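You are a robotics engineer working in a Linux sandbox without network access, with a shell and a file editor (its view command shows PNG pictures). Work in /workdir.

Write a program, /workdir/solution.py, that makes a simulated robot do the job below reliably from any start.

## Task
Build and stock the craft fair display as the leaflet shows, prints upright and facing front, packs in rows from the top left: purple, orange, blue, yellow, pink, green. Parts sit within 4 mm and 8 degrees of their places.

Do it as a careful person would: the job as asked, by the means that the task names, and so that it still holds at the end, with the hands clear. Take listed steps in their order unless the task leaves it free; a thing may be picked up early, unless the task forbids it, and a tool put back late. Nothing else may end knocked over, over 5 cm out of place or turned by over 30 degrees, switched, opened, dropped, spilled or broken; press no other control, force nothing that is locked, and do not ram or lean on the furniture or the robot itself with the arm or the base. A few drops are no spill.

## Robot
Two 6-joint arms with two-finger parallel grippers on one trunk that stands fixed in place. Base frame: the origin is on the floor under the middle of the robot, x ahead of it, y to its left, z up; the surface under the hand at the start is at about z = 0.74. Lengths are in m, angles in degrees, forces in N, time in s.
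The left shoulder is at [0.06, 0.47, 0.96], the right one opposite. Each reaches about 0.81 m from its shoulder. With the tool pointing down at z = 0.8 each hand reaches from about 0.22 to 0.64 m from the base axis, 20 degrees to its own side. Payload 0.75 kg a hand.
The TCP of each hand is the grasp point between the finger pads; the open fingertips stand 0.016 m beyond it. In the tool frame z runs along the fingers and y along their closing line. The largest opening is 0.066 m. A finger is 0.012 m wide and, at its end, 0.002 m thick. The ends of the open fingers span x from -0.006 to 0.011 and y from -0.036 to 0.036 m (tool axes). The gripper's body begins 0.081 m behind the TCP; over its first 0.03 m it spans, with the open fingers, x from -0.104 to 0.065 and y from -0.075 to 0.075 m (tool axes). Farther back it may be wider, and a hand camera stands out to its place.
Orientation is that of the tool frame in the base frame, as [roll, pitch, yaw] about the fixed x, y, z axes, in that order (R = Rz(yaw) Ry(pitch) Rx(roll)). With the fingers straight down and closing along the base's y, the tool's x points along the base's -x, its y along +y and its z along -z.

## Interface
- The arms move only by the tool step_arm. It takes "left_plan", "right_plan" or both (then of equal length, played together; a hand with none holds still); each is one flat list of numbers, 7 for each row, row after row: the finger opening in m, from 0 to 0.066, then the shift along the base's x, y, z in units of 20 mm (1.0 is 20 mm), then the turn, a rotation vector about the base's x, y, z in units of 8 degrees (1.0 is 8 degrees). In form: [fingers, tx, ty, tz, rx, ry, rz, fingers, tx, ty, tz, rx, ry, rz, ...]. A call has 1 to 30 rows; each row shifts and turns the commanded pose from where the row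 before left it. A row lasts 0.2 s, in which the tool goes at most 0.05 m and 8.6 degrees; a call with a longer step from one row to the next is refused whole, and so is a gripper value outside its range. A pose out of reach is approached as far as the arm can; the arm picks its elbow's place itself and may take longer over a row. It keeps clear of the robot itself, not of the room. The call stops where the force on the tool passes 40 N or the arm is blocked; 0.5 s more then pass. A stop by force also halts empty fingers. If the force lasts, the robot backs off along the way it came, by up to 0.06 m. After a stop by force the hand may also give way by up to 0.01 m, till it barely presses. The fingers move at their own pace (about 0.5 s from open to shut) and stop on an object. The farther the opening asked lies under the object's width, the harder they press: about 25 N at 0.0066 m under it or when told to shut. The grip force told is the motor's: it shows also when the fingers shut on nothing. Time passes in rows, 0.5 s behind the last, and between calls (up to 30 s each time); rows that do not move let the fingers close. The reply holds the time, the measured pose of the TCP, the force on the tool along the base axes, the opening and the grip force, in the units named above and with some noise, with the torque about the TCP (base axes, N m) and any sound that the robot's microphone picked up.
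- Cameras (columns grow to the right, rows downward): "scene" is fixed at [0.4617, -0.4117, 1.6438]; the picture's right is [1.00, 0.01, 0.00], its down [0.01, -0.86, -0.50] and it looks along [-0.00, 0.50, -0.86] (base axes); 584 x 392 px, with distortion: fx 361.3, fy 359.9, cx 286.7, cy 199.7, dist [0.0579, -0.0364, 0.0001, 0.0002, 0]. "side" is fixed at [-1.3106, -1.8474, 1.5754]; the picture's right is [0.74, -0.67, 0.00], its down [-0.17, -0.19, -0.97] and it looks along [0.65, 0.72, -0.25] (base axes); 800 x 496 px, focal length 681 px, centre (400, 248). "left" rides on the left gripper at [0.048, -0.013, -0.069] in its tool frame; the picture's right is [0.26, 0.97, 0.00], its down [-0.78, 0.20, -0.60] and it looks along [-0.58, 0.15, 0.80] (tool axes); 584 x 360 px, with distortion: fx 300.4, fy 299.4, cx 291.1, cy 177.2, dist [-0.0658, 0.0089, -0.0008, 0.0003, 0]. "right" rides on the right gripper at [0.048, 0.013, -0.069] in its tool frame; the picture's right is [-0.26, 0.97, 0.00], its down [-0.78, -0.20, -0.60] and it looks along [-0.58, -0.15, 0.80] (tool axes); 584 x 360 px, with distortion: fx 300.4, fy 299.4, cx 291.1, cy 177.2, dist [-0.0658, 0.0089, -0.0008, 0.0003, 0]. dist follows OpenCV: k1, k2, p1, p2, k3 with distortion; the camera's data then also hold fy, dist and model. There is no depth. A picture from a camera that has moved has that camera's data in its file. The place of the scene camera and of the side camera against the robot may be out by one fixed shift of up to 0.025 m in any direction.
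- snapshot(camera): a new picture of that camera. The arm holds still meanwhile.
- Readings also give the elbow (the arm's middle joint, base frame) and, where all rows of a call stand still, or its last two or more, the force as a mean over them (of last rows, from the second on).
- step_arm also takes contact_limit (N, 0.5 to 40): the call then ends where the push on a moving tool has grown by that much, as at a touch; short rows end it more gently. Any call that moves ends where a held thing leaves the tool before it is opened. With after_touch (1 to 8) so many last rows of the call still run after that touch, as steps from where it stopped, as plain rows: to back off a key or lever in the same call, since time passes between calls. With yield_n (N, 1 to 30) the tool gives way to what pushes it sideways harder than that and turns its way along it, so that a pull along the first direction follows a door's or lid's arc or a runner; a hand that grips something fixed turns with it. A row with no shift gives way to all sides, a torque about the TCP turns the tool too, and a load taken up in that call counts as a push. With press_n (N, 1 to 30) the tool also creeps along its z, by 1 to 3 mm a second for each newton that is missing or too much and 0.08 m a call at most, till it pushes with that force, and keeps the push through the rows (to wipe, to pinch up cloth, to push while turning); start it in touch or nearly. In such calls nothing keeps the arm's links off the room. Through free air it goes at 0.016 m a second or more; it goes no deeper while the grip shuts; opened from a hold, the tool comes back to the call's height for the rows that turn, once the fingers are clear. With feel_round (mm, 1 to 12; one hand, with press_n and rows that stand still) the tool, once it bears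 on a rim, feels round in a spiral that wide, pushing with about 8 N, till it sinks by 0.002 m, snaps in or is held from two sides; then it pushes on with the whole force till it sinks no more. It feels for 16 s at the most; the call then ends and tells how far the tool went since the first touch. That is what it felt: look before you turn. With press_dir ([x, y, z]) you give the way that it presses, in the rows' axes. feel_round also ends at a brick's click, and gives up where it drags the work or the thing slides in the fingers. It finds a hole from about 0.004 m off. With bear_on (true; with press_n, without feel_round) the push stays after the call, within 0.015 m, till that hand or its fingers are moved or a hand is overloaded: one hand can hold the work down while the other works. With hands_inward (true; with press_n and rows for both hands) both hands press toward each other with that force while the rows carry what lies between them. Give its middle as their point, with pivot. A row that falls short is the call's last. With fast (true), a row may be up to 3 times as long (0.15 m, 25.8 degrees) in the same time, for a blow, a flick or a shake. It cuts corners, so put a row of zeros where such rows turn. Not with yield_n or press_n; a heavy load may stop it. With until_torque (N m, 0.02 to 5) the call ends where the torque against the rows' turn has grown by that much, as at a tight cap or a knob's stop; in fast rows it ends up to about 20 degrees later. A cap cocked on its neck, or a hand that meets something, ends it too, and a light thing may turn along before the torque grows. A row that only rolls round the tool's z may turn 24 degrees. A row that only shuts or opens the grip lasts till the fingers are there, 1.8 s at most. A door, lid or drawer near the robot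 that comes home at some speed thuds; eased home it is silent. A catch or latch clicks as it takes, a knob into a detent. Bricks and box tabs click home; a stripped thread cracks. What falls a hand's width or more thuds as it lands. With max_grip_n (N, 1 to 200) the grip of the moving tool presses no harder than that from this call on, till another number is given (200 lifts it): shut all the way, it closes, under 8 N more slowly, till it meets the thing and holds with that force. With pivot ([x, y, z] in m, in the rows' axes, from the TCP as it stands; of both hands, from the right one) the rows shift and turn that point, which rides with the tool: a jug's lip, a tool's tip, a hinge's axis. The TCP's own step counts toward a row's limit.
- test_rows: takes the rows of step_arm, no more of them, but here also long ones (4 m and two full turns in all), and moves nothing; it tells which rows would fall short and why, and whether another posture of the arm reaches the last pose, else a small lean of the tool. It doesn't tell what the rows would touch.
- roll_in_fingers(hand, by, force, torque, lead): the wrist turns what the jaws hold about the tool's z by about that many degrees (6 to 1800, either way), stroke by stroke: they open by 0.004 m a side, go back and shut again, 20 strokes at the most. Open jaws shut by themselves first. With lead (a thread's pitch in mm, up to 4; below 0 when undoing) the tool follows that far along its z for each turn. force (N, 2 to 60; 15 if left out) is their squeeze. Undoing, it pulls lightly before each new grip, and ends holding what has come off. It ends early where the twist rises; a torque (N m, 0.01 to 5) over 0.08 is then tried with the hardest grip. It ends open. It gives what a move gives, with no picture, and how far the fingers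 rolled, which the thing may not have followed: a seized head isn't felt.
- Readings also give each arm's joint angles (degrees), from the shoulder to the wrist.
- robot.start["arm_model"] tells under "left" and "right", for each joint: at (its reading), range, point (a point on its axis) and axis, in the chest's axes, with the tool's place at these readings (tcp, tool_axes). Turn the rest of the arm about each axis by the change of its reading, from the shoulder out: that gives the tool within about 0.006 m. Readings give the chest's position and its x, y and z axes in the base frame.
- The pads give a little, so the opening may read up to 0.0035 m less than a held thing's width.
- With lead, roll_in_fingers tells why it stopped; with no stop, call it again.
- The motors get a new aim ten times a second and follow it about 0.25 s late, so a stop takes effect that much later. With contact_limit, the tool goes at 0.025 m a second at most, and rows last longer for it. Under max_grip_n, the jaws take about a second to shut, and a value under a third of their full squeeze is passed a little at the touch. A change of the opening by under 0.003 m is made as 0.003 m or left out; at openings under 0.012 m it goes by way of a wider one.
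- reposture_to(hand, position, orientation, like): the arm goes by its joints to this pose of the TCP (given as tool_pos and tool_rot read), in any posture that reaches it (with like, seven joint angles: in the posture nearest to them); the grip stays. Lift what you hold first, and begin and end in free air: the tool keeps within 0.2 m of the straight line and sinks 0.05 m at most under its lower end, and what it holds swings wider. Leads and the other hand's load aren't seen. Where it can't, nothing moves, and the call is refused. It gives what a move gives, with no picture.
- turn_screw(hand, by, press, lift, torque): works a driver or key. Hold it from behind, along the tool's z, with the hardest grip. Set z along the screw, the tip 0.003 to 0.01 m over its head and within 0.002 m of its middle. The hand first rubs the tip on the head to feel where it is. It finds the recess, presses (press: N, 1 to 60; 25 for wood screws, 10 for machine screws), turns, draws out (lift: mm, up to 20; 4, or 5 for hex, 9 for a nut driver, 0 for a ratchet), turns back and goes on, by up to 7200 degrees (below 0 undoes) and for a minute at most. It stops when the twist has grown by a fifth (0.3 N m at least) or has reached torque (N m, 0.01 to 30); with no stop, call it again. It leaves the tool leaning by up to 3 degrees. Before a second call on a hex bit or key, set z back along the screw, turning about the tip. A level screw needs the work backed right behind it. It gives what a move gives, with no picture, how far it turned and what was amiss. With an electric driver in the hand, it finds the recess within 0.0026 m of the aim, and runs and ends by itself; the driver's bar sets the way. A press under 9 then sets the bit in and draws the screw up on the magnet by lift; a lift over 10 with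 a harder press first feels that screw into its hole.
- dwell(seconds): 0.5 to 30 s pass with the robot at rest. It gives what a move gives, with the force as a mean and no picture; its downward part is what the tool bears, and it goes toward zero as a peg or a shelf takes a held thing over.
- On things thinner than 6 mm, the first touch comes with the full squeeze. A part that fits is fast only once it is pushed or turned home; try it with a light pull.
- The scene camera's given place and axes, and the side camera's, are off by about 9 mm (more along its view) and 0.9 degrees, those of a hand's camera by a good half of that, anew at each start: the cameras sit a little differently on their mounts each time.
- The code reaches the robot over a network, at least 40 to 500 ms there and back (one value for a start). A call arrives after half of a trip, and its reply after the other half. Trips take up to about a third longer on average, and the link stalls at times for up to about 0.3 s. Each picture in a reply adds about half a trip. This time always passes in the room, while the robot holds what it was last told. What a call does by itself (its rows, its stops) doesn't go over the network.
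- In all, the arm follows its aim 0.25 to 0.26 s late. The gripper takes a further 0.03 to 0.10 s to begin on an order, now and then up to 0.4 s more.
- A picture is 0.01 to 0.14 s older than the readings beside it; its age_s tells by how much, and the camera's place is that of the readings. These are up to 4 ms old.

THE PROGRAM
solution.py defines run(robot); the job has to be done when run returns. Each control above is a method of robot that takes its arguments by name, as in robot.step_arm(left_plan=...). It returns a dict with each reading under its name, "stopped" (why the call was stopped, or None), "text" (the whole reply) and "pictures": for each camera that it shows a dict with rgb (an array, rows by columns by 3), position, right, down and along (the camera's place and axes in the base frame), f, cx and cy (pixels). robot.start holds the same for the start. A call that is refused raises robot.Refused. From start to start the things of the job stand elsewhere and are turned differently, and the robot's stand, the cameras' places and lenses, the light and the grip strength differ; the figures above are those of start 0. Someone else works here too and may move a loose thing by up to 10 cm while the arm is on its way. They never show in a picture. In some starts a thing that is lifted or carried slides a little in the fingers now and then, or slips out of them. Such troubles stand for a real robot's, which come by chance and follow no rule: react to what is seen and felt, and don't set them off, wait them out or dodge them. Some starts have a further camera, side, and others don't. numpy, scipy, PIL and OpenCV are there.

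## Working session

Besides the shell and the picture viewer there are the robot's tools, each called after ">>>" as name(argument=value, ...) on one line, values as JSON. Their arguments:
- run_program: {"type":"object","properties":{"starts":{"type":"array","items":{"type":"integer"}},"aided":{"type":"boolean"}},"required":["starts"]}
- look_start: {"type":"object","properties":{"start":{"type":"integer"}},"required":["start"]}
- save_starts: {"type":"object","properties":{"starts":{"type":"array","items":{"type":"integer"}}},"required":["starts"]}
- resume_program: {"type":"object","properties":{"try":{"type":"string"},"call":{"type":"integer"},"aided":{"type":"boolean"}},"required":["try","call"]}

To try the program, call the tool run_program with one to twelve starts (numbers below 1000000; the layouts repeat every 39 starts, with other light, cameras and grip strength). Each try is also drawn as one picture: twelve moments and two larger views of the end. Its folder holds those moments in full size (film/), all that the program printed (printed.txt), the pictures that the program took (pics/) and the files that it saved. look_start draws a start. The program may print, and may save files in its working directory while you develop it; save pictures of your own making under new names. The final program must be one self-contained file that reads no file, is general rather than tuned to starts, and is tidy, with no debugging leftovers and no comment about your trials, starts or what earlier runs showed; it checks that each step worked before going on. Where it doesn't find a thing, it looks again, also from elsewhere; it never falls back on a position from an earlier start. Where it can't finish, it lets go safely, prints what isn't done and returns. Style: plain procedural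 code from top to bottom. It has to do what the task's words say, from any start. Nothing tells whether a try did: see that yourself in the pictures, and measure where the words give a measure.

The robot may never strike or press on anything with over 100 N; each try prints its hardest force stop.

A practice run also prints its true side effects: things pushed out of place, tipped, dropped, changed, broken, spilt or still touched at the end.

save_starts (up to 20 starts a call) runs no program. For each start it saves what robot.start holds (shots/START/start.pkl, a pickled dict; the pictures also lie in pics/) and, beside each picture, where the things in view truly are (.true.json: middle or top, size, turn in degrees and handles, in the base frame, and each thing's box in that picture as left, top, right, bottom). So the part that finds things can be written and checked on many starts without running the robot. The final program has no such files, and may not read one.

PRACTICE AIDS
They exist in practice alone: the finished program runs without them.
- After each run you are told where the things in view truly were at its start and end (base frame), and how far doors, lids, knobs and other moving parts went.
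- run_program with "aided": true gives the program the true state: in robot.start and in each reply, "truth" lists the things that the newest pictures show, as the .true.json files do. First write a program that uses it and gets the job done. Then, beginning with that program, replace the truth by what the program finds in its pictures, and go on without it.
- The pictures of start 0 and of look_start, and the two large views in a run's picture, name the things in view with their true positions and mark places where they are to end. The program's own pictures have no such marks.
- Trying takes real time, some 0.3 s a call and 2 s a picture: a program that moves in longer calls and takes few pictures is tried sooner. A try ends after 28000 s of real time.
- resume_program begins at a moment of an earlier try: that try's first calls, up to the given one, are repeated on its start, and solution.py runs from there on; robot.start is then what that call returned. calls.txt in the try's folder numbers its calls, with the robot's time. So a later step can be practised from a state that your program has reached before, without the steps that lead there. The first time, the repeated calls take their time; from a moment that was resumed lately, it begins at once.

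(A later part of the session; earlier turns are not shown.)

```bash
cd /workdir && cat src/20_shape.py | sed -n 1,174p; for r in 37 47 42; do echo == $r; grep -E "DO_JOB|PICK_UP|HAND_OVER|PUT_IN|PUT_BACK|SETBACK in do_job|WILL DROP|stock |^ *[0-9.]+         [a-z]+ ?[0-9]? (loose|placed) \[" runs/020_start$r/log.txt | grep -v "shelf . loose\|spray loose" | cut -c1-150; done
```

```text
# ---------------------------------------------------------------- shapes: convex solids and edges

SPACING = 1.5
DARK, MIXED, LIGHT, WOODEN = -1, 0, 1, 2


def around(middle, half):
    return middle - half, middle + half


def corners(x, y, z):
    return np.array(list(itertools.product(x, y, z)), float)


def edge(a, b, n1, n2, dark=(0, 0, 0), lift=(0, 0, 0), rule=0, runs_on=0):
    """An edge between two faces. dark points to its darker side, if known; lift leads out of the solid.
    rule 0: seen with either face; 1: with the first; 2: with the first while the second is turned away;
    3: with just one of them, as the outline of a round thing is; 4: a printed line, seen unless the view grazes it.
    runs_on: how far a curve goes on beyond its ends."""
    return np.r_[a, b, unit(n1), unit(n2), dark, lift, rule, runs_on].astype(float)


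def prism_edges(profile, axis, lo, hi):
    """Edges of a counter-clockwise profile drawn out along an axis; the profile uses the two other axes."""
    u, v = [np.eye(3)[i] for i in range(3) if i != axis]
    w = np.eye(3)[axis]
    points = [a * u + b * v for a, b in profile]
    normals = []
    for a, b in zip(points, points[1:] + points[:1]):
        normals.append(unit(((b - a) @ v) * u - ((b - a) @ u) * v))
    out = []
    for i, (a, b) in enumerate(zip(points, points[1:] + points[:1])):
        out.append(edge(a + lo * w, b + lo * w, normals[i], -w))
        out.append(edge(a + hi * w, b + hi * w, normals[i], w))
        if normals[i] @ normals[i - 1] < 0.5:
            out.append(edge(a + lo * w, a + hi * w, normals[i], normals[i - 1]))
    return out


def box_edges(x, y, z):
    return prism_edges([(x[0], y[0]), (x[1], y[0]), (x[1], y[1]), (x[0], y[1])], 2, *z)


def slot_edges(x, y, top, chamfer):
    """The rim of a chamfered slot in a level face."""
    out = []
    ring = np.array([(x[0], y[0], top), (x[1], y[0], top), (x[1], y[1], top), (x[0], y[1], top)], float)
    for a, b in zip(ring, np.roll(ring, -1, 0)):
        inward = np.cross(Z, unit(b - a))
        slope = inward + Z
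        out.append(edge(a - chamfer * Z, b - chamfer * Z, slope, inward, inward, chamfer * Z, rule=1))
        out.append(edge(a - chamfer * inward, b - chamfer * inward, Z, slope, inward, rule=2))
    return out


def circle(radius, z=0, count=24):
    return turn(Z, (np.arange(count) + 0.5) * 360 / count)[:, :, 0] * radius + z * Z


def round_edges(rings):
    """The outline of a round thing that is given as a row of rings of points."""
    rings = np.array(rings)
    a, b, c, d = rings[:-1], np.roll(rings[:-1], -1, 1), np.roll(rings[1:], -1, 1), rings[1:]
    faces = np.cross(c - a, d - b)
    rows = [(a, d, faces, np.roll(faces, 1, 1)), (a[1:], b[1:], faces[1:], faces[:-1])]
    return [edge(*e, rule=3, runs_on=9) for row in rows for e in np.concatenate(row, -1).reshape(-1, 4, 3)]


def print_edges(x, outline, runs_on):
    """The outline of a patch on a front face at x: in y and z, counter-clockwise round a light one."""
    points = np.c_[np.full(len(outline), x), outline[:, :2]]
    return [edge(a, b, -X, -X, np.cross(unit(b - a), X), rule=4, runs_on=runs_on) for a, b in zip(points, np.roll(points, -1, 0))]


def make_shape(solids, edges, tone):
    """solids: the corner points of each convex piece."""
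    hulls = [np.unique(ConvexHull(s).equations.round(5), axis=0) for s in solids]
    planes = np.tile([0, 0, 1, -1e6], (len(hulls), max(map(len, hulls)), 1)).astype(np.float32)
    for row, hull in zip(planes, hulls):
        row[:len(hull)] = hull
    edges = np.array(edges).reshape(-1, 20)
    size = length(edges[:, 3:6] - edges[:, :3])
    count = np.maximum(1, np.round(size / SPACING)).astype(int)
    index = np.repeat(np.arange(len(edges)), count)
    share = (np.arange(len(index)) - np.repeat(np.cumsum(count) - count, count) + 0.5) / count[index]
    e = edges[index]
    points = np.vstack(solids)
    centre = (points.min(0) + points.max(0)) / 2
    return Bag(solids=solids, planes=planes, tone=tone, centre=centre, half=points.max(0) - centre,
               radius=length(points - centre).max(),
               p=e[:, :3] + share[:, None] * (e[:, 3:6] - e[:, :3]), along=unit(e[:, 3:6] - e[:, :3]),
               end=np.minimum(share, 1 - share) * size[index] + e[:, 19], n1=e[:, 6:9], n2=e[:, 9:12],
               dark=e[:, 12:15], lift=e[:, 15:18] + 0.25 * unit(e[:, 6:9] + e[:, 9:12]), rule=e[:, 18])


def block(x, y, z, tone, more=()):
    return make_shape([corners(x, y, z)], box_edges(x, y, z) + list(more), tone)


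def ray_hits(shape, origin, rays):
    """For each ray origin + t * ray, the t at which it enters the shape (inf if it misses)."""
    out = np.full(len(rays), np.inf)
    to = shape.centre - origin
    ahead = np.maximum(unit(rays) @ to, 0)
    near = np.flatnonzero(to @ to - ahead ** 2 < shape.radius ** 2)
    if len(near):
        normals = shape.planes[..., :3]
        rate = (normals.reshape(-1, 3) @ rays[near].T.astype(np.float32)).reshape(*normals.shape[:2], -1)
        rate[np.abs(rate) < 1e-7] = 1e-7
        t = -(normals @ origin + shape.planes[..., 3]).astype(np.float32)[..., None] / rate
        enter = np.where(rate < 0, t, -np.inf).max(1)
        leave = np.where(rate > 0, t, np.inf).min(1)
        out[near] = np.where((enter < leave) & (enter > 0), enter, np.inf).min(0)
    return out


def distance_to(shape, points):
    """Signed distance of points from a shape; near its corners it comes out a little short."""
    heights = shape.planes[..., :3].reshape(-1, 3) @ points.reshape(-1, 3).T.astype(np.float32)
    heights = heights.reshape(*shape.planes.shape[:2], -1) + shape.planes[..., 3:]
    return heights.max(1).min(0).reshape(points.shape[:-1])


def box_distance(shape, points):
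    return length(np.maximum(np.abs(points - shape.centre) - shape.half, 0))


def skin(solids, spacing):
    """Points all over the solids, those on corners and edges preferred."""
    rims, faces = [], []
    for solid in solids:
        for triangle in solid[ConvexHull(solid).simplices]:
            n = int(1.5 * length(triangle - np.roll(triangle, 1, 0)).max() / spacing) + 1
            i, j = np.triu_indices(n + 1)
            weights = np.c_[i, j - i, n - j] / n
            rims.append(weights[weights.min(1) == 0] @ triangle)
            faces.append(weights @ triangle)
    points = np.vstack(list(solids) + rims + faces)
    first = np.unique(np.round(points / spacing), axis=0, return_index=True)[1]
    return points[np.union1d(first, np.arange(sum(map(len, solids))))]


def make_cloud(points):
    """Points in small bundles, so that most of them need not be looked at singly."""
    groups = [points]
    while len(groups[0]) > 24:
        groups = [half for g in groups for half in np.array_split(g[np.argsort(g[:, np.ptp(g, axis=0).argmax()])], 2)]
    bundles = np.array([np.resize(g, (max(map(len, groups)), 3)) for g in groups])
    centres, centre = (bundles.min(1) + bundles.max(1)) / 2, (points.min(0) + points.max(0)) / 2
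    return Bag(bundles=bundles, centres=centres, radii=length(bundles - centres[:, None]).max(1),
               centre=centre, radius=length(points - centre).max())


def close_in(room, cloud, frames, obstacles):
    """Lower room to the distance from the obstacles of the cloud, set at each of the frames."""
    middles = put(frames, cloud.centre)
    for shape, T in obstacles:
        to_shape = inv(T)
        rows = np.flatnonzero((box_distance(shape, put(to_shape, middles)) - cloud.radius < room) & (room > 0))
        if not len(rows):
            continue
        F = to_shape @ frames[rows]
        centres = put(F, cloud.centres)
        i, k = np.nonzero(box_distance(shape, centres) - cloud.radii < room[rows, None])
        if not len(i):
            continue
        rough = distance_to(shape, centres[i, k])
        np.minimum.at(room, rows[i], rough + cloud.radii[k])
        near = (rough - cloud.radii[k] < room[rows[i]]) & (room[rows[i]] > 0)
        if near.any():
            i, k = i[near], k[near]
            np.minimum.at(room, rows[i], distance_to(shape, put(F[i], cloud.bundles[k])).min(1))

== 37
  24.8   stock 30s [('pack 1', 'stored', 'purple'), ('pack 2', 'stored', 'green'), ('pack 3', 'stored', 'yellow'), ('pack 4', 'stored', 'orange'), ('p
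  24.8 DO_JOB left side real 227
  24.8 PICK_UP side 1 right cost 13.6 lean0 sink0 w6 p[-26   0  42] a[ 0.87  0.   -0.5 ] c[0.5  0.   0.87] real 233
  70.0 WILL DROP side 1 ['right', 9, 5.1000000000000005]
  70.0 HAND_OVER lean0 sink0 w6 p[10  0 66] a[ 0.  0. -1.] c[-1.  0. -0.] at [-29. -31. 207. -13. -28.  12.] real 279
  87.1 SETBACK in do_job stopped: DEV DROP
  87.1 DO_JOB left side real 311
  87.1 PUT_IN left lean0 sink0 w6 p[11  0 67] a[ 0.  0. -1.] c[-1.  0. -0.] to [ 0. 85.  3.] real 311
 103.4 DO_JOB right side real 346
 103.4 PICK_UP side 2 right cost 3.8 lean0 sink0 w6 p[10  0 66] a[ 0.5   0.   -0.87] c[0.87 0.   0.5 ] real 348
 118.8 WILL DROP side 2 ['right', 8, 4.7]
 118.8 PUT_IN right lean0 sink0 w6 p[12  0 67] a[ 0.5   0.   -0.87] c[0.87 0.   0.5 ] to [  0. -85.   3.] real 367
 128.2 SETBACK in do_job the side 2 has slipped out
 182.6   stock 39s [('side 2', 'missing', None)]
 182.6 DO_JOB right side real 554
 182.6 SETBACK in do_job the part is not found
 239.8   stock 31s []
 239.8 DO_JOB bottom shelf real 692
 239.8 PICK_UP shelf 2 left cost 4.7 lean0 sink0 w20 p[ 0  0 15] a[ 0. -0. -1.] c[ 0.  1. -0.] real 695
 263.9 WILL DROP shelf 2 ['left', 4, 19.099999999999998]
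 263.9 PUT_IN left lean0 sink0 w20 p[ 0  0 14] a[ 0.  0. -1.] c[0. 1. 0.] to [-48.   0.  21.] real 722
 268.6 SETBACK in do_job the shelf 2 has slipped out
 275.9   stock 10s []
 275.9 DO_JOB bottom shelf real 753
 275.9 PICK_UP shelf 1 left cost 4.6 lean0 sink0 w20 p[ 0  0 15] a[ 0. -0. -1.] c[ 0. -1.  0.] real 755
 298.0 PUT_IN left lean0 sink0 w20 p[ 0 -1 15] a[ 0.  0. -1.] c[ 0. -1. -0.] to [-48.   0.  21.] real 777
 306.0 SETBACK in do_job what the shelf 1 is to rest on is not in its place
 306.0 DO_JOB bottom shelf real 792
 306.0 PUT_IN left lean0 sink0 w20 p[ 0 -1 17] a[-0.   -0.01 -1.  ] c[ 0.   -1.    0.01] to [-48.   0.  21.] real 792
 311.3 SETBACK in do_job what the shelf 1 is to rest on is not in its place
 311.3 DO_JOB bottom shelf real 806
 311.3 PUT_BACK  real 806
 311.3 PUT_IN left lean0 sink0 w20 p[ 0 -1 17] a[-0.   -0.01 -1.  ] c[ 0.   -1.    0.01] to [-99. 328.   0.] real 807
 333.6 PICK_UP shelf 2 left cost 4.8 lean0 sink0 w20 p[ 0  0 15] a[ 0. -0. -1.] c[ 0.  1. -0.] real 848
 352.8 SETBACK in do_job the shelf 2 has slipped out
 369.0   stock 12s []
 369.0         side 2 placed [ -2.  -85.1   4. ] [ 3.2 -0.  -1. ]
 369.0 DO_JOB right side real 900
 369.0 PICK_UP side 2 right cost 3.4 lean0 sink0 w6 p[10  0 66] a[ 0.5   0.   -0.87] c[0.87 0.   0.5 ] real 902
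 391.6 PUT_IN right lean0 sink0 w6 p[10  0 65] a[ 0.5   0.   -0.87] c[0.87 0.   0.5 ] to [  0. -85.   3.] real 925
== 47
  30.3   stock 29s [('pack 1', 'stored', 'purple'), ('pack 2', 'stored', 'green'), ('pack 3', 'stored', 'yellow'), ('pack 4', 'stored', 'orange'), ('p
  30.3 DO_JOB left side real 171
  30.3 PICK_UP side 1 right cost 13.6 lean0 sink0 w6 p[-26   0  42] a[ 0.87  0.   -0.5 ] c[0.5  0.   0.87] real 185
  81.3 WILL DROP side 1 ['right', 5, 5.3]
  81.3 HAND_OVER lean0 sink0 w6 p[10  0 66] a[ 0.  0. -1.] c[-1.  0. -0.] at [-21. -42.  84. -18. -11.  30.] real 235
  86.0 SETBACK in do_job the side 1 has slipped out
  93.5   stock 10s [('pack 1', 'stored', 'purple'), ('pack 2', 'stored', 'green'), ('pack 3', 'stored', 'yellow'), ('pack 4', 'stored', 'orange'), ('p
  93.5         side 1 loose [-21.9 -45.5  16.9] [143.  -89.7 146.2]
  93.5 DO_JOB left side real 306
  93.5 PICK_UP side 1 right cost 16.3 lean0 sink9 w47 p[-10 -12  24] a[0.5  0.87 0.  ] c[ 0.87 -0.5   0.  ] real 313
 118.3 HAND_OVER lean0 sink0 w6 p[22  0 54] a[ 0.26  0.   -0.97] c[-0.97  0.   -0.26] at [-48. -80. 186. -42.  11.  27.] real 342
 137.0 PUT_IN left lean0 sink0 w6 p[22  0 56] a[ 0.26  0.   -0.97] c[-0.97  0.   -0.26] to [ 0. 85.  3.] real 376
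 162.2 DO_JOB right side real 432
 162.2 PICK_UP side 2 right cost 3.6 lean0 sink0 w6 p[10  0 66] a[ 0.5   0.   -0.87] c[0.87 0.   0.5 ] real 437
 183.9 WILL DROP side 2 ['right', 7, 5.3]
 183.9 PUT_IN right lean0 sink0 w6 p[11  0 68] a[ 0.51  0.   -0.86] c[0.86 0.   0.51] to [  0. -85.   3.] real 464
 194.8 SETBACK in do_job the side 2 has slipped out
 207.7   stock 4s []
 207.7 DO_JOB bottom shelf real 528
 207.7 PICK_UP shelf 2 left cost 4.7 lean0 sink0 w20 p[ 0  0 15] a[ 0. -0. -1.] c[ 0. -1.  0.] real 532
 234.1 WILL DROP shelf 2 ['left', 6, 19.2]
 234.1 PUT_IN left lean0 sink0 w20 p[ 0 -1 16] a[ 0. -0. -1.] c[ 0. -1.  0.] to [-48.   0.  21.] real 565
 242.5 SETBACK in do_job the shelf 2 has slipped out
 251.4   stock 12s []
 251.4 DO_JOB bottom shelf real 644
 251.4 PICK_UP shelf 1 left cost 5.1 lean0 sink0 w20 p[ 0  0 15] a[ 0. -0. -1.] c[ 0. -1.  0.] real 652
 278.8 PUT_IN left lean0 sink0 w20 p[ 0  0 16] a[ 0.  0. -1.] c[ 0. -1. -0.] to [-48.   0.  21.] real 685
 352.9 SETBACK in do_job the shelf 1 does not go in
 354.7 DO_JOB bottom shelf real 891
 354.7 PUT_IN left lean0 sink0 w20 p[0 0 8] a[ 0.01  0.02 -1.  ] c[ 0.   -1.   -0.02] to [-48.   0.  21.] real 893
 373.2 SETBACK in do_job the shelf 1 does not sit right
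 393.1   stock 6s []
 393.1         side 1 placed [-3.4 86.4  2.5] [ 0.  -0.  -0.5]
 393.1         side 2 placed [ -4.9 -83.4   2.9] [-0.1 -0.  -0.4]
 393.1         shelf 1 placed [-52.6   0.6  20.4] [ 0.2 -0.3 -0.2]
 393.1 DO_JOB left side real 964
 393.1 PICK_UP side 1 left cost 2.9 lean0 sink0 w6 p[10  0 66] a[ 0.26  0.   -0.97] c[-0.97  0.   -0.26] real 965
 410.7 PUT_IN left lean0 sink0 w6 p[11  0 66] a[ 0.26  0.   -0.97] c[-0.97  0.   -0.26] to [ 0. 85.  3.] real 987
 415.1 SETBACK in do_job the side 1 is not seen in the hand
 415.1 DO_JOB left side real 1008
 415.1 PUT_IN left lean0 sink0 w6 p[11  0 66] a[ 0.26  0.   -0.97] c[-0.97  0.   -0.26] to [ 0. 85.  3.] real 1008
 422.1 SETBACK in do_job the side 1 is not seen in the hand
 422.1 DO_JOB left side real 1027
 422.1 PUT_BACK  real 1027
 422.1 HAND_OVER lean0 sink0 w6 p[-26   0  42] a[ 0.97  0.   -0.26] c[-0.26  0.   -0.97] at [-92. -14. 125. -16.  -5.   8.] real 1028
 434.6 SETBACK in do_job the side 1 is not seen in the hand
 434.6 PUT_BACK  real 1057
 434.6 HAND_OVER lean0 sink0 w6 p[-26   0  42] a[ 0.97  0.   -0.26] c[-0.26  0.   -0.97] at [-68. -12. 128. -18.  -7.  11.] real 1057
 438.6 PUT_BACK  real 1068
 438.6 HAND_OVER lean0 sink0 w6 p[-26   0  42] a[ 0.97  0.   -0.26] c[-0.26  0.   -0.97] at [-64. -14. 172.  -9. -14.   6.] real 1068
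 462.6 PUT_BACK  real 1131
 462.6 HAND_OVER lean0 sink0 w6 p[-26   0  42] a[ 0.97  0.   -0.26] c[-0.26  0.   -0.97] at [-83. -35. 170.  -6. -15.   6.] real 1131
 484.7 PUT_IN right lean0 sink0 w6 p[-25   0  42] a[ 0.97  0.   -0.26] c[-0.26  0.   -0.97] to [  15. -205.    3.] real 1166
== 42
  30.2   stock 30s [('pack 1', 'stored', 'purple'), ('pack 2', 'stored', 'green'), ('pack 3', 'stored', 'yellow'), ('pack 4', 'stored', 'orange'), ('p
  30.2 DO_JOB left side real 226
  30.2 PICK_UP side 1 right cost 13.6 lean0 sink0 w6 p[-26   0  42] a[ 0.87  0.   -0.5 ] c[0.5  0.   0.87] real 240
  77.2 WILL DROP side 1 ['right', 3, 5.3]
  77.2 HAND_OVER lean0 sink0 w6 p[10  0 66] a[ 0.  0. -1.] c[-1.  0. -0.] at [-30. -27. 101. -10. -12.   9.] real 287
  82.1 SETBACK in do_job the side 1 has slipped out
 132.7   stock 38s [('side 1', 'missing', None), ('pack 1', 'stored', 'purple'), ('pack 2', 'stored', 'green'), ('pack 3', 'stored', 'yellow'), ('pack
 132.7 DO_JOB left side real 416
 132.7 PICK_UP side 2 right cost 14.7 lean0 sink0 w6 p[10  0 66] a[ 0.  0. -1.] c[-1.  0. -0.] real 418
 167.4 SETBACK in do_job the grip on the side 2 has missed
 256.0   stock 41s [('side 1', 'missing', None)]
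```

```bash
cd /workdir && awk '$1>=194 && $1<=395' runs/020_start47/log.txt | grep -v "play n" | cut -c1-190 | head -120
```

```text
 194.8   STOPPED DEV DROP
 194.8 SETBACK in put_in the side 2 has slipped out
 194.8 SETBACK in do_job the side 2 has slipped out
 194.8 GET_CLEAR  real 486
 194.8 TAKE_STOCK
 201.4   look#19 n78 0.2s known 0.90/396 l [ 0.3  0.3 -0.1  0.1 -0.  -0.1]
 201.4   look#20 n79 0.2s known 0.88/677 r [-0.4  0.4 -0.  -0.1  0.   0.1]
 207.7   look#21 n81 0.2s known 0.89/403 l [-0.  -0.7 -0.1  0.   0.1  0. ]
 207.7   look#22 n82 0.2s known 0.90/409 r [ 0.3 -0.4  0.8  0.  -0.   0. ]
 207.7   stock 4s []
 207.7         shelf 1 loose [-114.8  313.8    0.1] [-0.5  0.   1.9]
 207.7         shelf 2 loose [  3.  296.8   0.5] [-0.   0.1 32.5]
 207.7         shelf 3 loose [-174.4  306.    -0.6] [ 0.6 -0.2 -1.2]
 207.7         spray loose [-177.3 -408.4   -0.5] [-0.1  0.3 16.9]
 207.7 DO_JOB bottom shelf real 528
 207.7 PICK_UP shelf 2 left cost 4.7 lean0 sink0 w20 p[ 0  0 15] a[ 0. -0. -1.] c[ 0. -1.  0.] real 532
 225.7   look#23 n85 0.7s known 1.00/73 l [-0.2 -0.5 -0.1  0.  -0.   0. ]
 225.7        shelf 2 loose 1.00/183 at [  3.1 296.4   1.1  -0.7   0.9  32.5] moved [-0.1 -0.4  0.7 -0.5  1.1  0. ] [  0. -44. -44. -32.]
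 225.7        shelf 1 loose 0.94/117 at [-114.9  314.4   -0.1   -0.2    0.5    2.3] moved [-0.1  0.5 -0.1 -0.2  1.   0.3]
 225.7        shelf 3 loose 0.73/60 at [-174.6  304.4    0.1    1.5    2.5   -3.1] moved [-0.2 -1.5  0.7  1.7  1.9 -1.8]
 234.1 WILL DROP shelf 2 ['left', 6, 19.2]
 234.1 PUT_IN left lean0 sink0 w20 p[ 0 -1 16] a[ 0. -0. -1.] c[ 0. -1.  0.] to [-48.   0.  21.] real 565
 234.1   SHORT left 2.2
 242.5   STOPPED DEV DROP
 242.5 SETBACK in put_in the shelf 2 has slipped out
 242.5 SETBACK in do_job the shelf 2 has slipped out
 242.5 GET_CLEAR  real 581
 242.5 TAKE_STOCK
 247.3   look#24 n92 0.2s known 0.96/360 l [-0.   0.  -0.3  0.   0.   0. ]
 247.3   look#25 n93 0.2s known 0.88/729 r [ 0.3  0.3 -0.1  0.   0.1  0.1]
 251.4   look#26 n95 0.2s known 0.89/354 l [ 0.4  0.2 -0.2  0.  -0.   0. ]
 251.4   look#27 n96 0.3s known 0.89/845 r [ 0.8  0.1 -0.1 -0.   0.1  0.1]
 251.4   stock 12s []
 251.4         shelf 1 loose [-115.7  313.7    0.3] [ 0.7 -0.1  2.1]
 251.4         shelf 2 loose [-22.8 385.3  21.7] [179.8  -0.4  25.1]
 251.4         shelf 3 loose [-174.2  305.6    0.6] [-0.1 -0.4 -1.3]
 251.4         spray loose [-176.5 -408.9   -1.3] [-0.5 -0.1 17.2]
 251.4 DO_JOB bottom shelf real 644
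 251.4 PICK_UP shelf 1 left cost 5.1 lean0 sink0 w20 p[ 0  0 15] a[ 0. -0. -1.] c[ 0. -1.  0.] real 652
 269.3   look#28 n98 0.5s known 1.00/31 l [-0.2 -0.3  0.2  0.  -0.  -0. ]
 269.3        shelf 1 loose 0.94/180 at [-115.9  313.2    1.2   -0.3    1.3    2.1] moved [-0.2 -0.6  0.9 -0.2  0.7 -0. ] [  0. -44. -44. -39.]
 269.3        shelf 2 loose 0.76/63 at [-23.3 386.1  21.6 -38.8 175.2  -0.3] moved [ 0.1  0.9  0.1 -0.1 -0.3  0.1]
 269.3        shelf 3 loose 0.86/175 at [-174.2  305.8    0.1    0.     0.3   -1.3] moved [ 0.   0.3 -0.5  0.4  0.4  0. ]
 278.8 PUT_IN left lean0 sink0 w20 p[ 0  0 16] a[ 0.  0. -1.] c[ 0. -1. -0.] to [-48.   0.  21.] real 685
 283.1   look#29 n106 1.4s known 0.97/416 r [ 0.5 -0.4 -0.4  0.1  0.1  0. ] l [-0.4 -0.5 -0.4  0.  -0.  -0.1]
 283.1        shelf 1 held 0.97/230 at [-46.1   0.9  87.4   0.1  -1.   -0.4] moved [ 0.7  1.4 -0.2  0.3 -1.2  0. ] slip [-1.   0.1  1.8  1.2 -0.3  0.1] [  0. -71. -71. -67.]
 283.1        side 1 placed 0.89/28 at [ 0.4 84.8  3.   0.  -0.   0. ] moved [-0.3  0.1  0.1 -0.   0.2  0.1]
 283.1        side 2 placed 0.89/112 at [ -0.4 -85.    2.9  -0.1  -0.1   0. ] moved [ 0.1  0.2  0.   0.1 -0.   0.2]
 306.3   look#30 n119 1.2s known 0.99/372 r [ 0.7 -0.6 -0.1 -0.2 -0.   0.1] l [ 0.4 -1.2 -0.5 -0.1  0.1 -0. ]
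 306.3        shelf 1 held 0.95/273 at [-50.   -0.8  26.5  -3.3   1.8  -1.2] moved [ 1.1 -2.   9.2 -4.   1.  -0.2] slip [-0.4  0.2 -6.9  0.2  3.7  0.4] [  0. -90. -90. -87.]
 306.3        side 1 placed 0.76/33 at [-0.2 85.   3.2  0.  -0.3 -0.4] moved [-0.6  0.1  0.1  0.  -0.2 -0.4]
 306.3        side 2 placed 0.89/96 at [ -0.6 -84.5   2.8   0.1   0.1   0. ] moved [-0.2  0.5 -0.1  0.1  0.2 -0. ]
 310.2   look#31 n122 1.2s known 0.59/345 r [-0.1 -0.2  0.2  0.1  0.  -0.1] l [ 0.4 -1.1 -0.3 -0.1 -0.  -0.1]
 310.2        shelf 1 held 0.93/287 at [-53.6   3.4  37.9   0.9   3.   -1. ] moved [ 1.  -0.6  0.8  2.6  0.1  0.7] slip [ 0.5  0.3 -7.6  0.3  1.1 -0.3] [   0. -103. -103. -101.]
 310.2        side 1 placed 0.57/23 at [-1.5 85.4  3.7 -1.2 -2.  -0.8] moved [-1.3  0.4  0.5 -1.3 -1.7 -0.4]
 310.2        side 2 placed 0.85/99 at [ -4.7 -82.4   3.6  -3.5  -0.6   0.2] moved [-4.1  2.1  0.8 -3.6 -0.7  0.1]
 324.1   look#32 n131 1.2s known 0.00/0 r [ 0.4 -0.6 -0.1  0.   0.  -0. ] l [ 0.  -0.1 -0.  -0.  -0.  -0. ]
 324.1        shelf 1 held 0.00/0 at [-51.7   3.   21.2  -0.2  -0.3  -0. ] moved [ 0.1 -0.   0.   0.   0.   0. ] slip [ 0.5  0.3 -7.6  0.3  1.1 -0.3] [   0. -112. -112. -111.]
 324.1        side 1 placed 0.00/0 at [-1.5 85.4  3.7 -1.2 -2.  -0.8] moved [0. 0. 0. 0. 0. 0.]
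 324.1        side 2 placed 0.00/0 at [ -4.7 -82.4   3.6  -3.5  -0.6   0.2] moved [0. 0. 0. 0. 0. 0.]
 328.0   look#33 n134 1.4s known 0.59/360 r [ 0.2 -0.4  0.2 -0.   0.  -0. ] l [-0.1 -0.3 -0.2 -0.   0.1 -0. ]
 328.0        shelf 1 held 0.86/290 at [-51.8   3.   48.4  -0.    0.4  -0.4] moved [ 0.3  0.3  0.2  0.1  0.7 -0.3] slip [ 0.2  0.1 -7.5 -0.3  1.   0.1] [   0. -118. -118. -118.]
 328.0        side 1 placed 0.90/20 at [-2.2 85.5  3.8 -1.1 -1.1 -1.2] moved [-0.6  0.1  0.2  0.2  0.9 -0.4]
 328.0        side 2 placed 0.86/99 at [ -4.8 -82.7   3.   -0.2   0.   -0.5] moved [-0.2 -0.3 -0.6  3.3  0.6 -0.6]
 336.6   look#34 n140 1.1s known 0.00/0 r [ 0.4 -0.3 -0.   0.1 -0.   0. ] l [ 0.1 -0.2  0.   0.   0.1  0. ]
 336.6        shelf 1 held 0.00/0 at [-51.2   2.   20.7  -0.1  -0.2  -0.1] moved [ 0.2 -0.1 -0.  -0.1 -0.  -0. ] slip [ 0.2  0.1 -7.5 -0.3  1.   0.1] [   0. -123. -123. -122.]
 336.6        side 1 placed 0.00/0 at [-2.2 85.5  3.8 -1.1 -1.1 -1.2] moved [0. 0. 0. 0. 0. 0.]
 336.6        side 2 placed 0.00/0 at [ -4.8 -82.7   3.   -0.2   0.   -0.5] moved [0. 0. 0. 0. 0. 0.]
 340.4   look#35 n143 1.4s known 0.59/360 r [ 0.4 -0.2  0.   0.1 -0.   0. ] l [-0.2 -0.1 -0.2  0.   0.1 -0. ]
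 340.4        shelf 1 held 0.84/288 at [-51.4   3.2  47.4   0.3  -0.2  -0.4] moved [ 0.1  0.3  0.1 -0.  -0.1  0. ] slip [ 0.1  0.  -7.4 -0.3  0.9  0.1] [   0. -126. -126. -126.]
 340.4        side 1 placed 0.89/18 at [-2.3 85.4  3.7 -1.  -1.1 -1.3] moved [-0.1 -0.1 -0.1  0.  -0.  -0.1]
 340.4        side 2 placed 0.86/99 at [ -4.6 -82.4   2.7  -0.1   0.   -0.7] moved [ 0.2  0.2 -0.3  0.  -0.  -0.2]
 348.9   look#36 n149 1.3s known 0.00/0 r [ 0.4 -0.2 -0.   0.  -0.   0. ] l [ 0.   0.   0.1  0.1 -0.   0. ]
 348.9        shelf 1 held 0.00/0 at [-51.4   1.8  20.9   0.1  -0.3  -0.2] moved [ 0.  -0.  -0.2  0.  -0.1 -0. ] slip [ 0.1  0.  -7.4 -0.3  0.9  0.1] [   0. -128. -128. -128.]
 348.9        side 1 placed 0.00/0 at [-2.3 85.4  3.7 -1.  -1.1 -1.3] moved [0. 0. 0. 0. 0. 0.]
 348.9        side 2 placed 0.00/0 at [ -4.6 -82.4   2.7  -0.1   0.   -0.7] moved [0. 0. 0. 0. 0. 0.]
 352.9 SETBACK in put_in the shelf 1 does not go in
 352.9 SETBACK in do_job the shelf 1 does not go in
 352.9 GET_CLEAR  real 888
 354.7 DO_JOB bottom shelf real 891
 354.7 PUT_IN left lean0 sink0 w20 p[0 0 8] a[ 0.01  0.02 -1.  ] c[ 0.   -1.   -0.02] to [-48.   0.  21.] real 893
 358.2   look#37 n154 1.4s known 0.62/491 r [ 2.   0.1 -0.8  0.  -0.  -0. ] l [ 0.5 -0.  -0.   0.1 -0.  -0. ]
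 358.2        shelf 1 held 0.89/279 at [-51.1   1.1  87.1  -0.3  -0.2  -0.3] moved [-0.1 -0.3 -0.3  0.1  0.  -0.1] slip [-0.   0.1 -7.  -0.4  0.8  0.2] [   0. -130. -130. -130.]
 358.2        side 1 placed 0.79/58 at [-3.1 85.9  3.  -0.5  0.1 -0.4] moved [-0.8  0.5 -0.7  0.5  1.2  0.9]
 358.2        side 2 placed 0.60/50 at [ -4.6 -83.6   2.5   1.2  -0.2  -0. ] moved [ 0.  -1.2 -0.2  1.3 -0.2  0.7]
 367.5   look#38 n160 1.1s known 0.60/458 r [ 0.2  0.1 -0.2  0.  -0.  -0. ] l [ 0.3  0.5  0.3  0.1  0.2 -0. ]
 367.5        shelf 1 held 0.97/299 at [-52.3   0.6  20.5  -0.2   0.2  -0.2] moved [-0.5 -0.5  0.  -0.1  0.1  0. ] slip [ 0.1  0.1 -7.3 -0.7  0.7  0.1] [   0. -131. -131. -131.]
 367.5        side 1 placed 0.77/71 at [-3.4 85.8  2.7  0.5 -0.4 -0.8] moved [-0.4 -0.1 -0.2  1.1 -0.5 -0.4]
 367.5        side 2 placed 0.81/43 at [ -5.  -84.1   2.8   1.4  -0.2  -0.1] moved [-0.3 -0.5  0.3  0.2 -0.  -0.1]
 373.2   look#39 n164 1.4s known 0.61/588 r [ 0.1 -0.1 -0.   0.1  0.   0. ] l [ 0.1  0.5  1.1 -0.   0.  -0. ]
 373.2        shelf 1 placed 1.00/210 at [-52.6   0.6  20.4  -0.3   0.2  -0.2] moved [-0.3 -0.  -0.1 -0.1  0.   0. ] [   0. -132. -132. -131.]
 373.2        side 1 placed 0.67/84 at [-3.7 85.7  2.9  0.8 -0.4 -0.6] moved [-0.3 -0.1  0.1  0.2 -0.1  0.2]
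 373.2        side 2 placed 0.76/45 at [ -5.3 -84.4   3.    1.3  -0.3  -0.1] moved [-0.3 -0.3  0.2 -0.1 -0.1 -0. ]
 373.2 SETBACK in put_in the shelf 1 does not sit right
 373.2 SETBACK in do_job the shelf 1 does not sit right
 373.2 GET_CLEAR  real 934
 373.2 TAKE_STOCK
 382.4   look#40 n166 0.2s known 0.75/486 l [ 0.2 -0.3 -0.6  0.1 -0.1  0. ]
 382.4   look#41 n167 0.3s known 0.80/932 r [-0.5  0.6  0.   0.1  0.2  0.1]
 387.7   look#42 n169 0.2s known 0.79/381 l [ 0.2  0.2 -0.1  0.   0.  -0. ]
 387.7   look#43 n170 0.2s known 0.84/643 r [ 0.4  0.3  0.1 -0.   0.   0.1]
 393.1   look#44 n172 0.2s known 0.87/790 r [-0.1 -0.5 -0.1  0.1  0.1 -0. ]
 393.1   stock 6s []
 393.1         side 1 placed [-3.4 86.4  2.5] [ 0.  -0.  -0.5]
 393.1         side 2 placed [ -4.9 -83.4   2.9] [-0.1 -0.  -0.4]
 393.1         shelf 1 placed [-52.6   0.6  20.4] [ 0.2 -0.3 -0.2]
 393.1         shelf 2 loose [-22.7 385.1  21.8] [-179.8    0.1   25.3]
 393.1         shelf 3 loose [-173.9  305.5    0.6] [ 0.1 -0.2 -1.2]
 393.1         spray loose [-177.  -408.2   -0.2] [-0.1 -0.1 16.9]
 393.1 DO_JOB left side real 964
 393.1 PICK_UP side 1 left cost 2.9 lean0 sink0 w6 p[10  0 66] a[ 0.26  0.   -0.97] c[-0.97  0.   -0.26] real 965
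```

```bash
cd /workdir && awk '$1>=278 && $1<=311' runs/020_start47/log.txt | cut -c1-190 | grep "play" ; python rl.py 020_start47 '[29,30,31]' 2 1.3; cat src/50_arm.py
```

```text
 278.8     play n103 l 4 at [-114.9  317.7   50.5] miss [-0.7  0.7  0.2] dq [-0.13  0.05 -0.14  0.12  0.5  -0.16] w 19.2 F [-0.2 -0.1 -5.5]
 283.1     play n104 l 14 at [-46.7   3.3 112.8] miss [ 1.3 -0.3  2.7] dq [-0.17  0.18 -0.87  0.27  0.7  -0.61] w 19.2 F [-7.2  8.5 -2. ]
 283.1     play n104 r 11 at [  -8.3 -167.8  105.4] miss [1.2 2.1 5.8] dq [ 0.27 -0.15 -0.97 -0.8   1.02  1.73] w 65.5 F [-3.5 -3.6  1.1]
 287.6     play n107 l 6 at [-44.7   2.   73.3] miss [ 2.9 -0.8  5.6] dq [-0.27 -0.06 -0.98  0.32  0.66 -0.17] w 19.2 F [-2.   1.7  5.3]
 289.3     play n108 l 3 at [-45.2   1.9  66.8] miss [ 2.5 -0.8  5.1] dq [-0.17 -0.39 -0.24  0.15 -0.02  0.18] w 19.2 F [-5.8  6.2  7.7]
 290.7     play n109 l 2 at [-45.1   2.7  66.2] miss [ 2.6 -0.1  5.5] dq [-0.13 -0.41 -0.3  -0.14  0.2   0.21] w 19.2 F [ 2.5 -3.1 14.8]
 292.1     play n110 l 2 at [-45.3   2.7  66.2] miss [ 2.4 -0.   5.4] dq [-0.15 -0.66  0.2  -0.07 -0.26  0.18] w 19.2 F [-3.8  5.4 13.7]
 293.5     play n111 l 2 at [-45.1   2.6  66.1] miss [ 2.5 -0.1  5.4] dq [-0.16 -0.34 -0.42 -0.06  0.32  0.06] w 19.2 F [-5.8  8.4 14.6]
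 295.5     play n112 l 5 at [-44.9   1.4  62.5] miss [ 2.8 -1.3 12.8] dq [-0.08 -1.33  0.05 -0.1   0.13  0.29] w 19.2 F [-5.3  6.9 26.7]
 297.3     play n113 l 4 at [-44.9   1.3  62.5] miss [ 5.3 -2.8 12.7] dq [-0.21 -0.86 -0.86  0.04  0.29  0.13] w 19.2 F [ 3.2 -2.6 26.1]
 300.1     play n114 l 9 at [-45.6   3.6  62.4] miss [ 5.1 -2.1 12.7] dq [-0.17 -1.35  0.1  -0.2  -0.53  0.26] w 19.2 F [-5.7  6.6 20.2]
 302.0     play n115 l 4 at [-45.5   3.4  62.4] miss [ 5.2 -2.  12.7] dq [-0.2  -1.28 -0.04 -0.11 -0.39  0.09] w 19.2 F [ 0.3  1.6 20.7]
 304.9     play n116 l 9 at [-51.9   6.5  43.3] miss [-1.2  1.2 -6.4] dq [ 0.02  0.62  0.07 -0.02 -0.14 -0.97] w 19.6 F [-5.4  5.5  7. ]
 306.3     play n117 l 2 at [-50.4   3.9  43. ] miss [-2.7  1.2 -1.7] dq [ 0.1   0.4  -0.43  0.06  1.08 -0.92] w 19.6 F [-9.9  9.9 14.9]
 310.2     play n120 l 4 at [-53.4   7.8  54.2] miss [ -4.2   4.3 -16.7] dq [ 0.08  1.56  0.32 -0.22  0.11 -0.35] w 19.6 F [ 1.2 -1.5 -4.6]

# ---------------------------------------------------------------- the arms: kinematics and their errors
# q is always as the motors read it. The pictures tell where the shoulder stands on the board,
# and how the true joints and the true tool differ from the readings.

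SHOULDER, ELBOW, FOREARM, WRIST_TO_TCP = np.array([60, -470, 960]), np.array([59.5, 0, 300]), 300, 199.8
JOINTS = [(2, 0 * Z), (1, 0 * Z), (1, ELBOW), (2, FOREARM * Z), (1, 0 * Z), (2, 0 * Z)]
LOW, HIGH = np.array([-170, -95, 22, -165, 13, -168]), np.array([170, 66, 165, 165, 120, 168])
MOUNTS = {'left': [47.82, -12.71, -69.54, -31.16, -23.97, 72.44], 'right': [47.92, 12.8, -69.62, -25.68, -33.36, 100.79]}
ERROR_SIZES = np.r_[18, 18, 5, 0.15, 0.15, 1.5, spread(1.2, 0.25), 1.5, 1, 1, 3, 2.5, 3, 0.01, 0.3, 0.3, 1, 1, 0.01]
UNMODELLED = np.diag(np.square(spread(0.35, 0.08)))


def links(side, q):
    """The frames of the six joints and of the tool, from the shoulder."""
    frames = [np.eye(4)]
    for j, (axis, step) in enumerate(JOINTS):
        frames.append(frames[-1] @ frame(step) @ spin(axis, q[..., j] * (side if axis == 2 else 1)))
    return frames[1:] + [frames[-1] @ frame(WRIST_TO_TCP * Z)]


def solve_joints(side, T):
    """Joints that bring the tool to T, from the shoulder; beyond its reach the arm is stretched."""
    wrist = T[..., :3, 3] - WRIST_TO_TCP * T[..., :3, 2]
    upper, crook = length(ELBOW), np.arctan2(ELBOW[0], ELBOW[2])
    bend = np.arccos(np.clip((length(wrist) ** 2 - upper ** 2 - FOREARM ** 2) / (2 * upper * FOREARM), -1, 1))
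    lift = (np.arctan2(length(wrist[..., :2]), wrist[..., 2]) - crook
            - np.arctan2(FOREARM * np.sin(bend), upper + FOREARM * np.cos(bend)))
    q1, q2, q3 = np.degrees([np.arctan2(wrist[..., 1], wrist[..., 0]), lift, bend + crook])
    M = spin(1, -q2 - q3) @ spin(2, -q1) @ T
    q4, q5, q6 = np.degrees([np.arctan2(M[..., 1, 2], M[..., 0, 2]), np.arccos(np.clip(M[..., 2, 2], -1, 1)),
                             np.arctan2(M[..., 2, 1], -M[..., 2, 0])])
    return np.stack([side * q1, q2, q3, side * q4, q5, side * q6], -1)


def leverage(side, q):
    """The lever of the hand's weight about each joint, in half metres."""
    frames = links(side, q)
    weight = put(frames[-1], -100 * Z)
    return np.stack([np.cross(F[..., :3, axis], F[..., :3, 3] - weight)[..., 2] * (side if axis == 2 else 1)
                     for F, (axis, _) in zip(frames, JOINTS)], -1) / 500


def error_model(arm, errors):
    """The errors are those of the shoulder's place, of the tool, of the joints' zeros, and the joints' sag."""
    return dict(side=arm.side, errors=errors, base=arm.first_base @ from_six(errors[:6]), tip=from_six(errors[6:12]),
                rest=np.zeros(6))


def joint_errors(arm, q):
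    return arm.errors[12:18] + arm.errors[18:] * leverage(arm.side, q) + arm.rest


def arm_frames(arm, q):
    """Where the upper arm, the forearm and the tool truly are on the board."""
    frames = links(arm.side, q + joint_errors(arm, q))
    return arm.base @ frames[1], arm.base @ frames[2], arm.base @ frames[-1] @ arm.tip


def tool_at(arm, q):
    return arm_frames(arm, q)[2]


def joints_for(arm, T):
    q = solve_joints(arm.side, inv(arm.base) @ T @ inv(arm.tip))
    return q - joint_errors(arm, q - arm.errors[12:18])


def take_pose(arm, T):
    """Take in a reading of the tool's pose in the robot's frame."""
    q = solve_joints(arm.side, inv(arm.shoulder) @ T)
    arm.q, arm.rest = q, arm.rest * np.exp(-length(q - arm.q) / 40)
    arm.node.T = tool_at(arm, q)


def place_arm(arm, base):
    """Begin to learn the arm's errors afresh, from a rough place of its shoulder."""
    arm.first_base, arm.fixes, arm.cov = base, [], np.diag(ERROR_SIZES ** 2)
    vars(arm).update(error_model(arm, np.zeros(24)))
    arm.node.T = tool_at(arm, arm.q)


def doubt_tool(arm):
    tools = np.array([tool_at(Bag(**error_model(arm, arm.errors + step)), arm.q) for step in 0.01 * np.eye(25, 24)])
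    J = to_six(inv(tools[24]) @ tools[:24]).T * 100
    arm.node.T0, arm.node.cov = arm.node.T, J @ arm.cov @ J.T + UNMODELLED


def learn_errors(arm):
    """Keep what a fit has found out about the tool's pose, and fit the arm's errors to all such findings."""
    n, prior = arm.node, np.linalg.inv(arm.node.cov)
    found = np.linalg.inv(np.linalg.inv(n.post) - 0.999 * prior)
    arm.fixes.append((arm.q, inv(n.T), found @ prior @ to_six(inv(n.T) @ n.T0),
                      np.linalg.inv(np.linalg.cholesky(found + UNMODELLED))))
    q, back, shift, weight = map(np.array, zip(*(arm.fixes[:8] + arm.fixes[8:][-60:])))

    def misfit(errors):
        miss = np.einsum('kij,kj->ki', weight, to_six(back @ tool_at(Bag(**error_model(arm, errors)), q)) + shift)
        return np.r_[(miss / (1 + length(miss)[:, None] ** 2 / 25) ** 0.25).ravel(), errors / ERROR_SIZES]

    result = least_squares(misfit, arm.errors, x_scale=ERROR_SIZES, ftol=1e-2, max_nfev=20)
    vars(arm).update(error_model(arm, result.x), cov=np.linalg.inv(result.jac.T @ result.jac))
    arm.rest = joints_for(arm, n.T) - arm.q


def read_tool(reply, name):
    R = Rotation.from_euler('xyz', reply[name + '_tool_rot'], degrees=True).as_matrix()
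    return frame(np.array(reply[name + '_tool_pos']) * 1000, R)


def nearest_turn(columns):
    U, _, V = np.linalg.svd(np.column_stack(columns))
    return U @ V


def read_camera(picture):
    return frame(np.array(picture['position']) * 1000, nearest_turn([picture[k] for k in ('right', 'down', 'along')]))


def make_arm(start, name, side):
    shoulder, model = frame(SHOULDER * [1, side, 1]), start['arm_model'][name]
    tool = frame(np.array(model['tcp']) * 1000 + SHOULDER[2] * Z, nearest_turn(model['tool_axes']))
    q = solve_joints(side, inv(shoulder) @ tool)
    arm = Bag(name=name, side=side, shoulder=shoulder, node=node(tool), q=q, plan=[q], rows=[], part=None, grip_width=None,
              aim=tool, aim_known=False, bias=np.zeros(6), heading=np.zeros(6), opening=WIDE_OPEN,
              width=start[name + '_width'] * 1000, reading=tool, stated_mounts=[],
              mount=node(from_six(MOUNTS[name]), [3.5, 3.5, 7, 0.4, 0.4, 0.4]))
    place_arm(arm, shoulder)
    return arm


# ---------------------------------------------------------------- moving
# Rows are queued for each arm and then played together. A joint stays short of its aim by a slack that
# depends on the way it last went, by a droop under the hand's weight, and by a bias that is learned
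# from each stop in free air.

SLACK, LOADED_SLACK = np.array([0.13, 0.2, 0.35, 0.12, 0.22, 0.15]), np.array([0, 0.65, 0, 0, 0, 0])
DROOP = np.array([0, -1.25, -0.55, -0.5, -0.6, 0])


def aim_for(arm, q):
    lever = leverage(arm.side, q)
    lead = arm.bias + DROOP * lever + (SLACK + LOADED_SLACK * np.abs(lever)) * arm.heading
    return arm.shoulder @ links(arm.side, q + lead)[-1]


def add_rows(arm, path):
    for k, q in enumerate(path):
        ahead = path[min(k + 1, len(path) - 1)] - arm.plan[-1]
        arm.heading = np.where(np.abs(ahead) > 0.2 * SLACK + 0.1 * LOADED_SLACK, np.sign(ahead), arm.heading)
        aim = aim_for(arm, q)
        shift, swing = aim[:3, 3] - arm.aim[:3, 3], to_six(aim @ inv(arm.aim))[3:]
        n = int(max(length(shift) / 49, length(swing) / 8.5)) + 1
        arm.rows += [[arm.opening / 1000, *(shift / 20 / n), *(swing / 8 / n)]] * n
        arm.plan += [q] * n
        arm.aim = aim


def pause(arm, rows):
    arm.rows += [[arm.opening / 1000, 0, 0, 0, 0, 0, 0]] * rows
    arm.plan += arm.plan[-1:] * rows


def set_opening(arm, opening, rows=0):
    arm.opening = opening
    pause(arm, rows)


def glide(arm, T, step=12):
    """Queue a straight move of the tool, in rows of about step mm."""
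    start = tool_at(arm, arm.plan[-1])
    move = to_six(inv(start) @ T)
    n = int(max(length(move[:3]) / step, length(move[3:]) / 4)) + 1
    path = joints_for(arm, start @ from_six(np.outer(np.arange(1, n + 1) / n, move)))
    add_rows(arm, np.clip(path, LOW - [4, 4, 5, 5, 8, 5], HIGH + [4, 3, 5, 5, 4, 5]))


def play(world, touching=()):
    """Run the queued rows. The arms in touching may bear on something. Gives the reason of a stop, or None."""
    moving = [arm for arm in world.arms if arm.rows]
    count, stopped = max([len(arm.rows) + 1 for arm in moving], default=0), None
    for arm in moving:
        pause(arm, count - len(arm.rows))
    for first in range(0, count, 30):
        reply = world.robot.step_arm(**{arm.name + '_plan': [float(v) for row in arm.rows[first:first + 30] for v in row]
                                        for arm in moving})
        for arm in world.arms:
            arm.reading, arm.width = read_tool(reply, arm.name), reply[arm.name + '_width'] * 1000
            take_pose(arm, arm.reading)
        stopped = reply['stopped'] or ('out of reach' if 'out of reach' in reply['text'] else None)
        if stopped:
            break
    for arm in world.arms:
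        free = arm.rows and all(arm is not other for other in touching)
        if (arm.rows and stopped) or (free and not arm.aim_known):
            arm.heading = arm.heading * (not stopped)
            arm.aim, arm.aim_known = aim_for(arm, arm.q), not stopped
        elif free:
            arm.bias = np.clip(arm.bias + 0.7 * (arm.plan[-1] - arm.q), -6, 6)
        arm.plan, arm.rows = [arm.q], []
    return stopped


def line_up(world, arm, T, points, axes, allowed, tries=4):
    """Correct the tool till the points that ride on it are, along the axes, within allowed of where T has them."""
    for k in range(tries + 1):
        miss = (np.abs((put(arm.node.T, points) - put(T, points)) @ axes) / allowed).max()
        if miss < 1 + 0.25 * k or k == tries:
            return miss
        glide(arm, T, 6)
        play(world)
```

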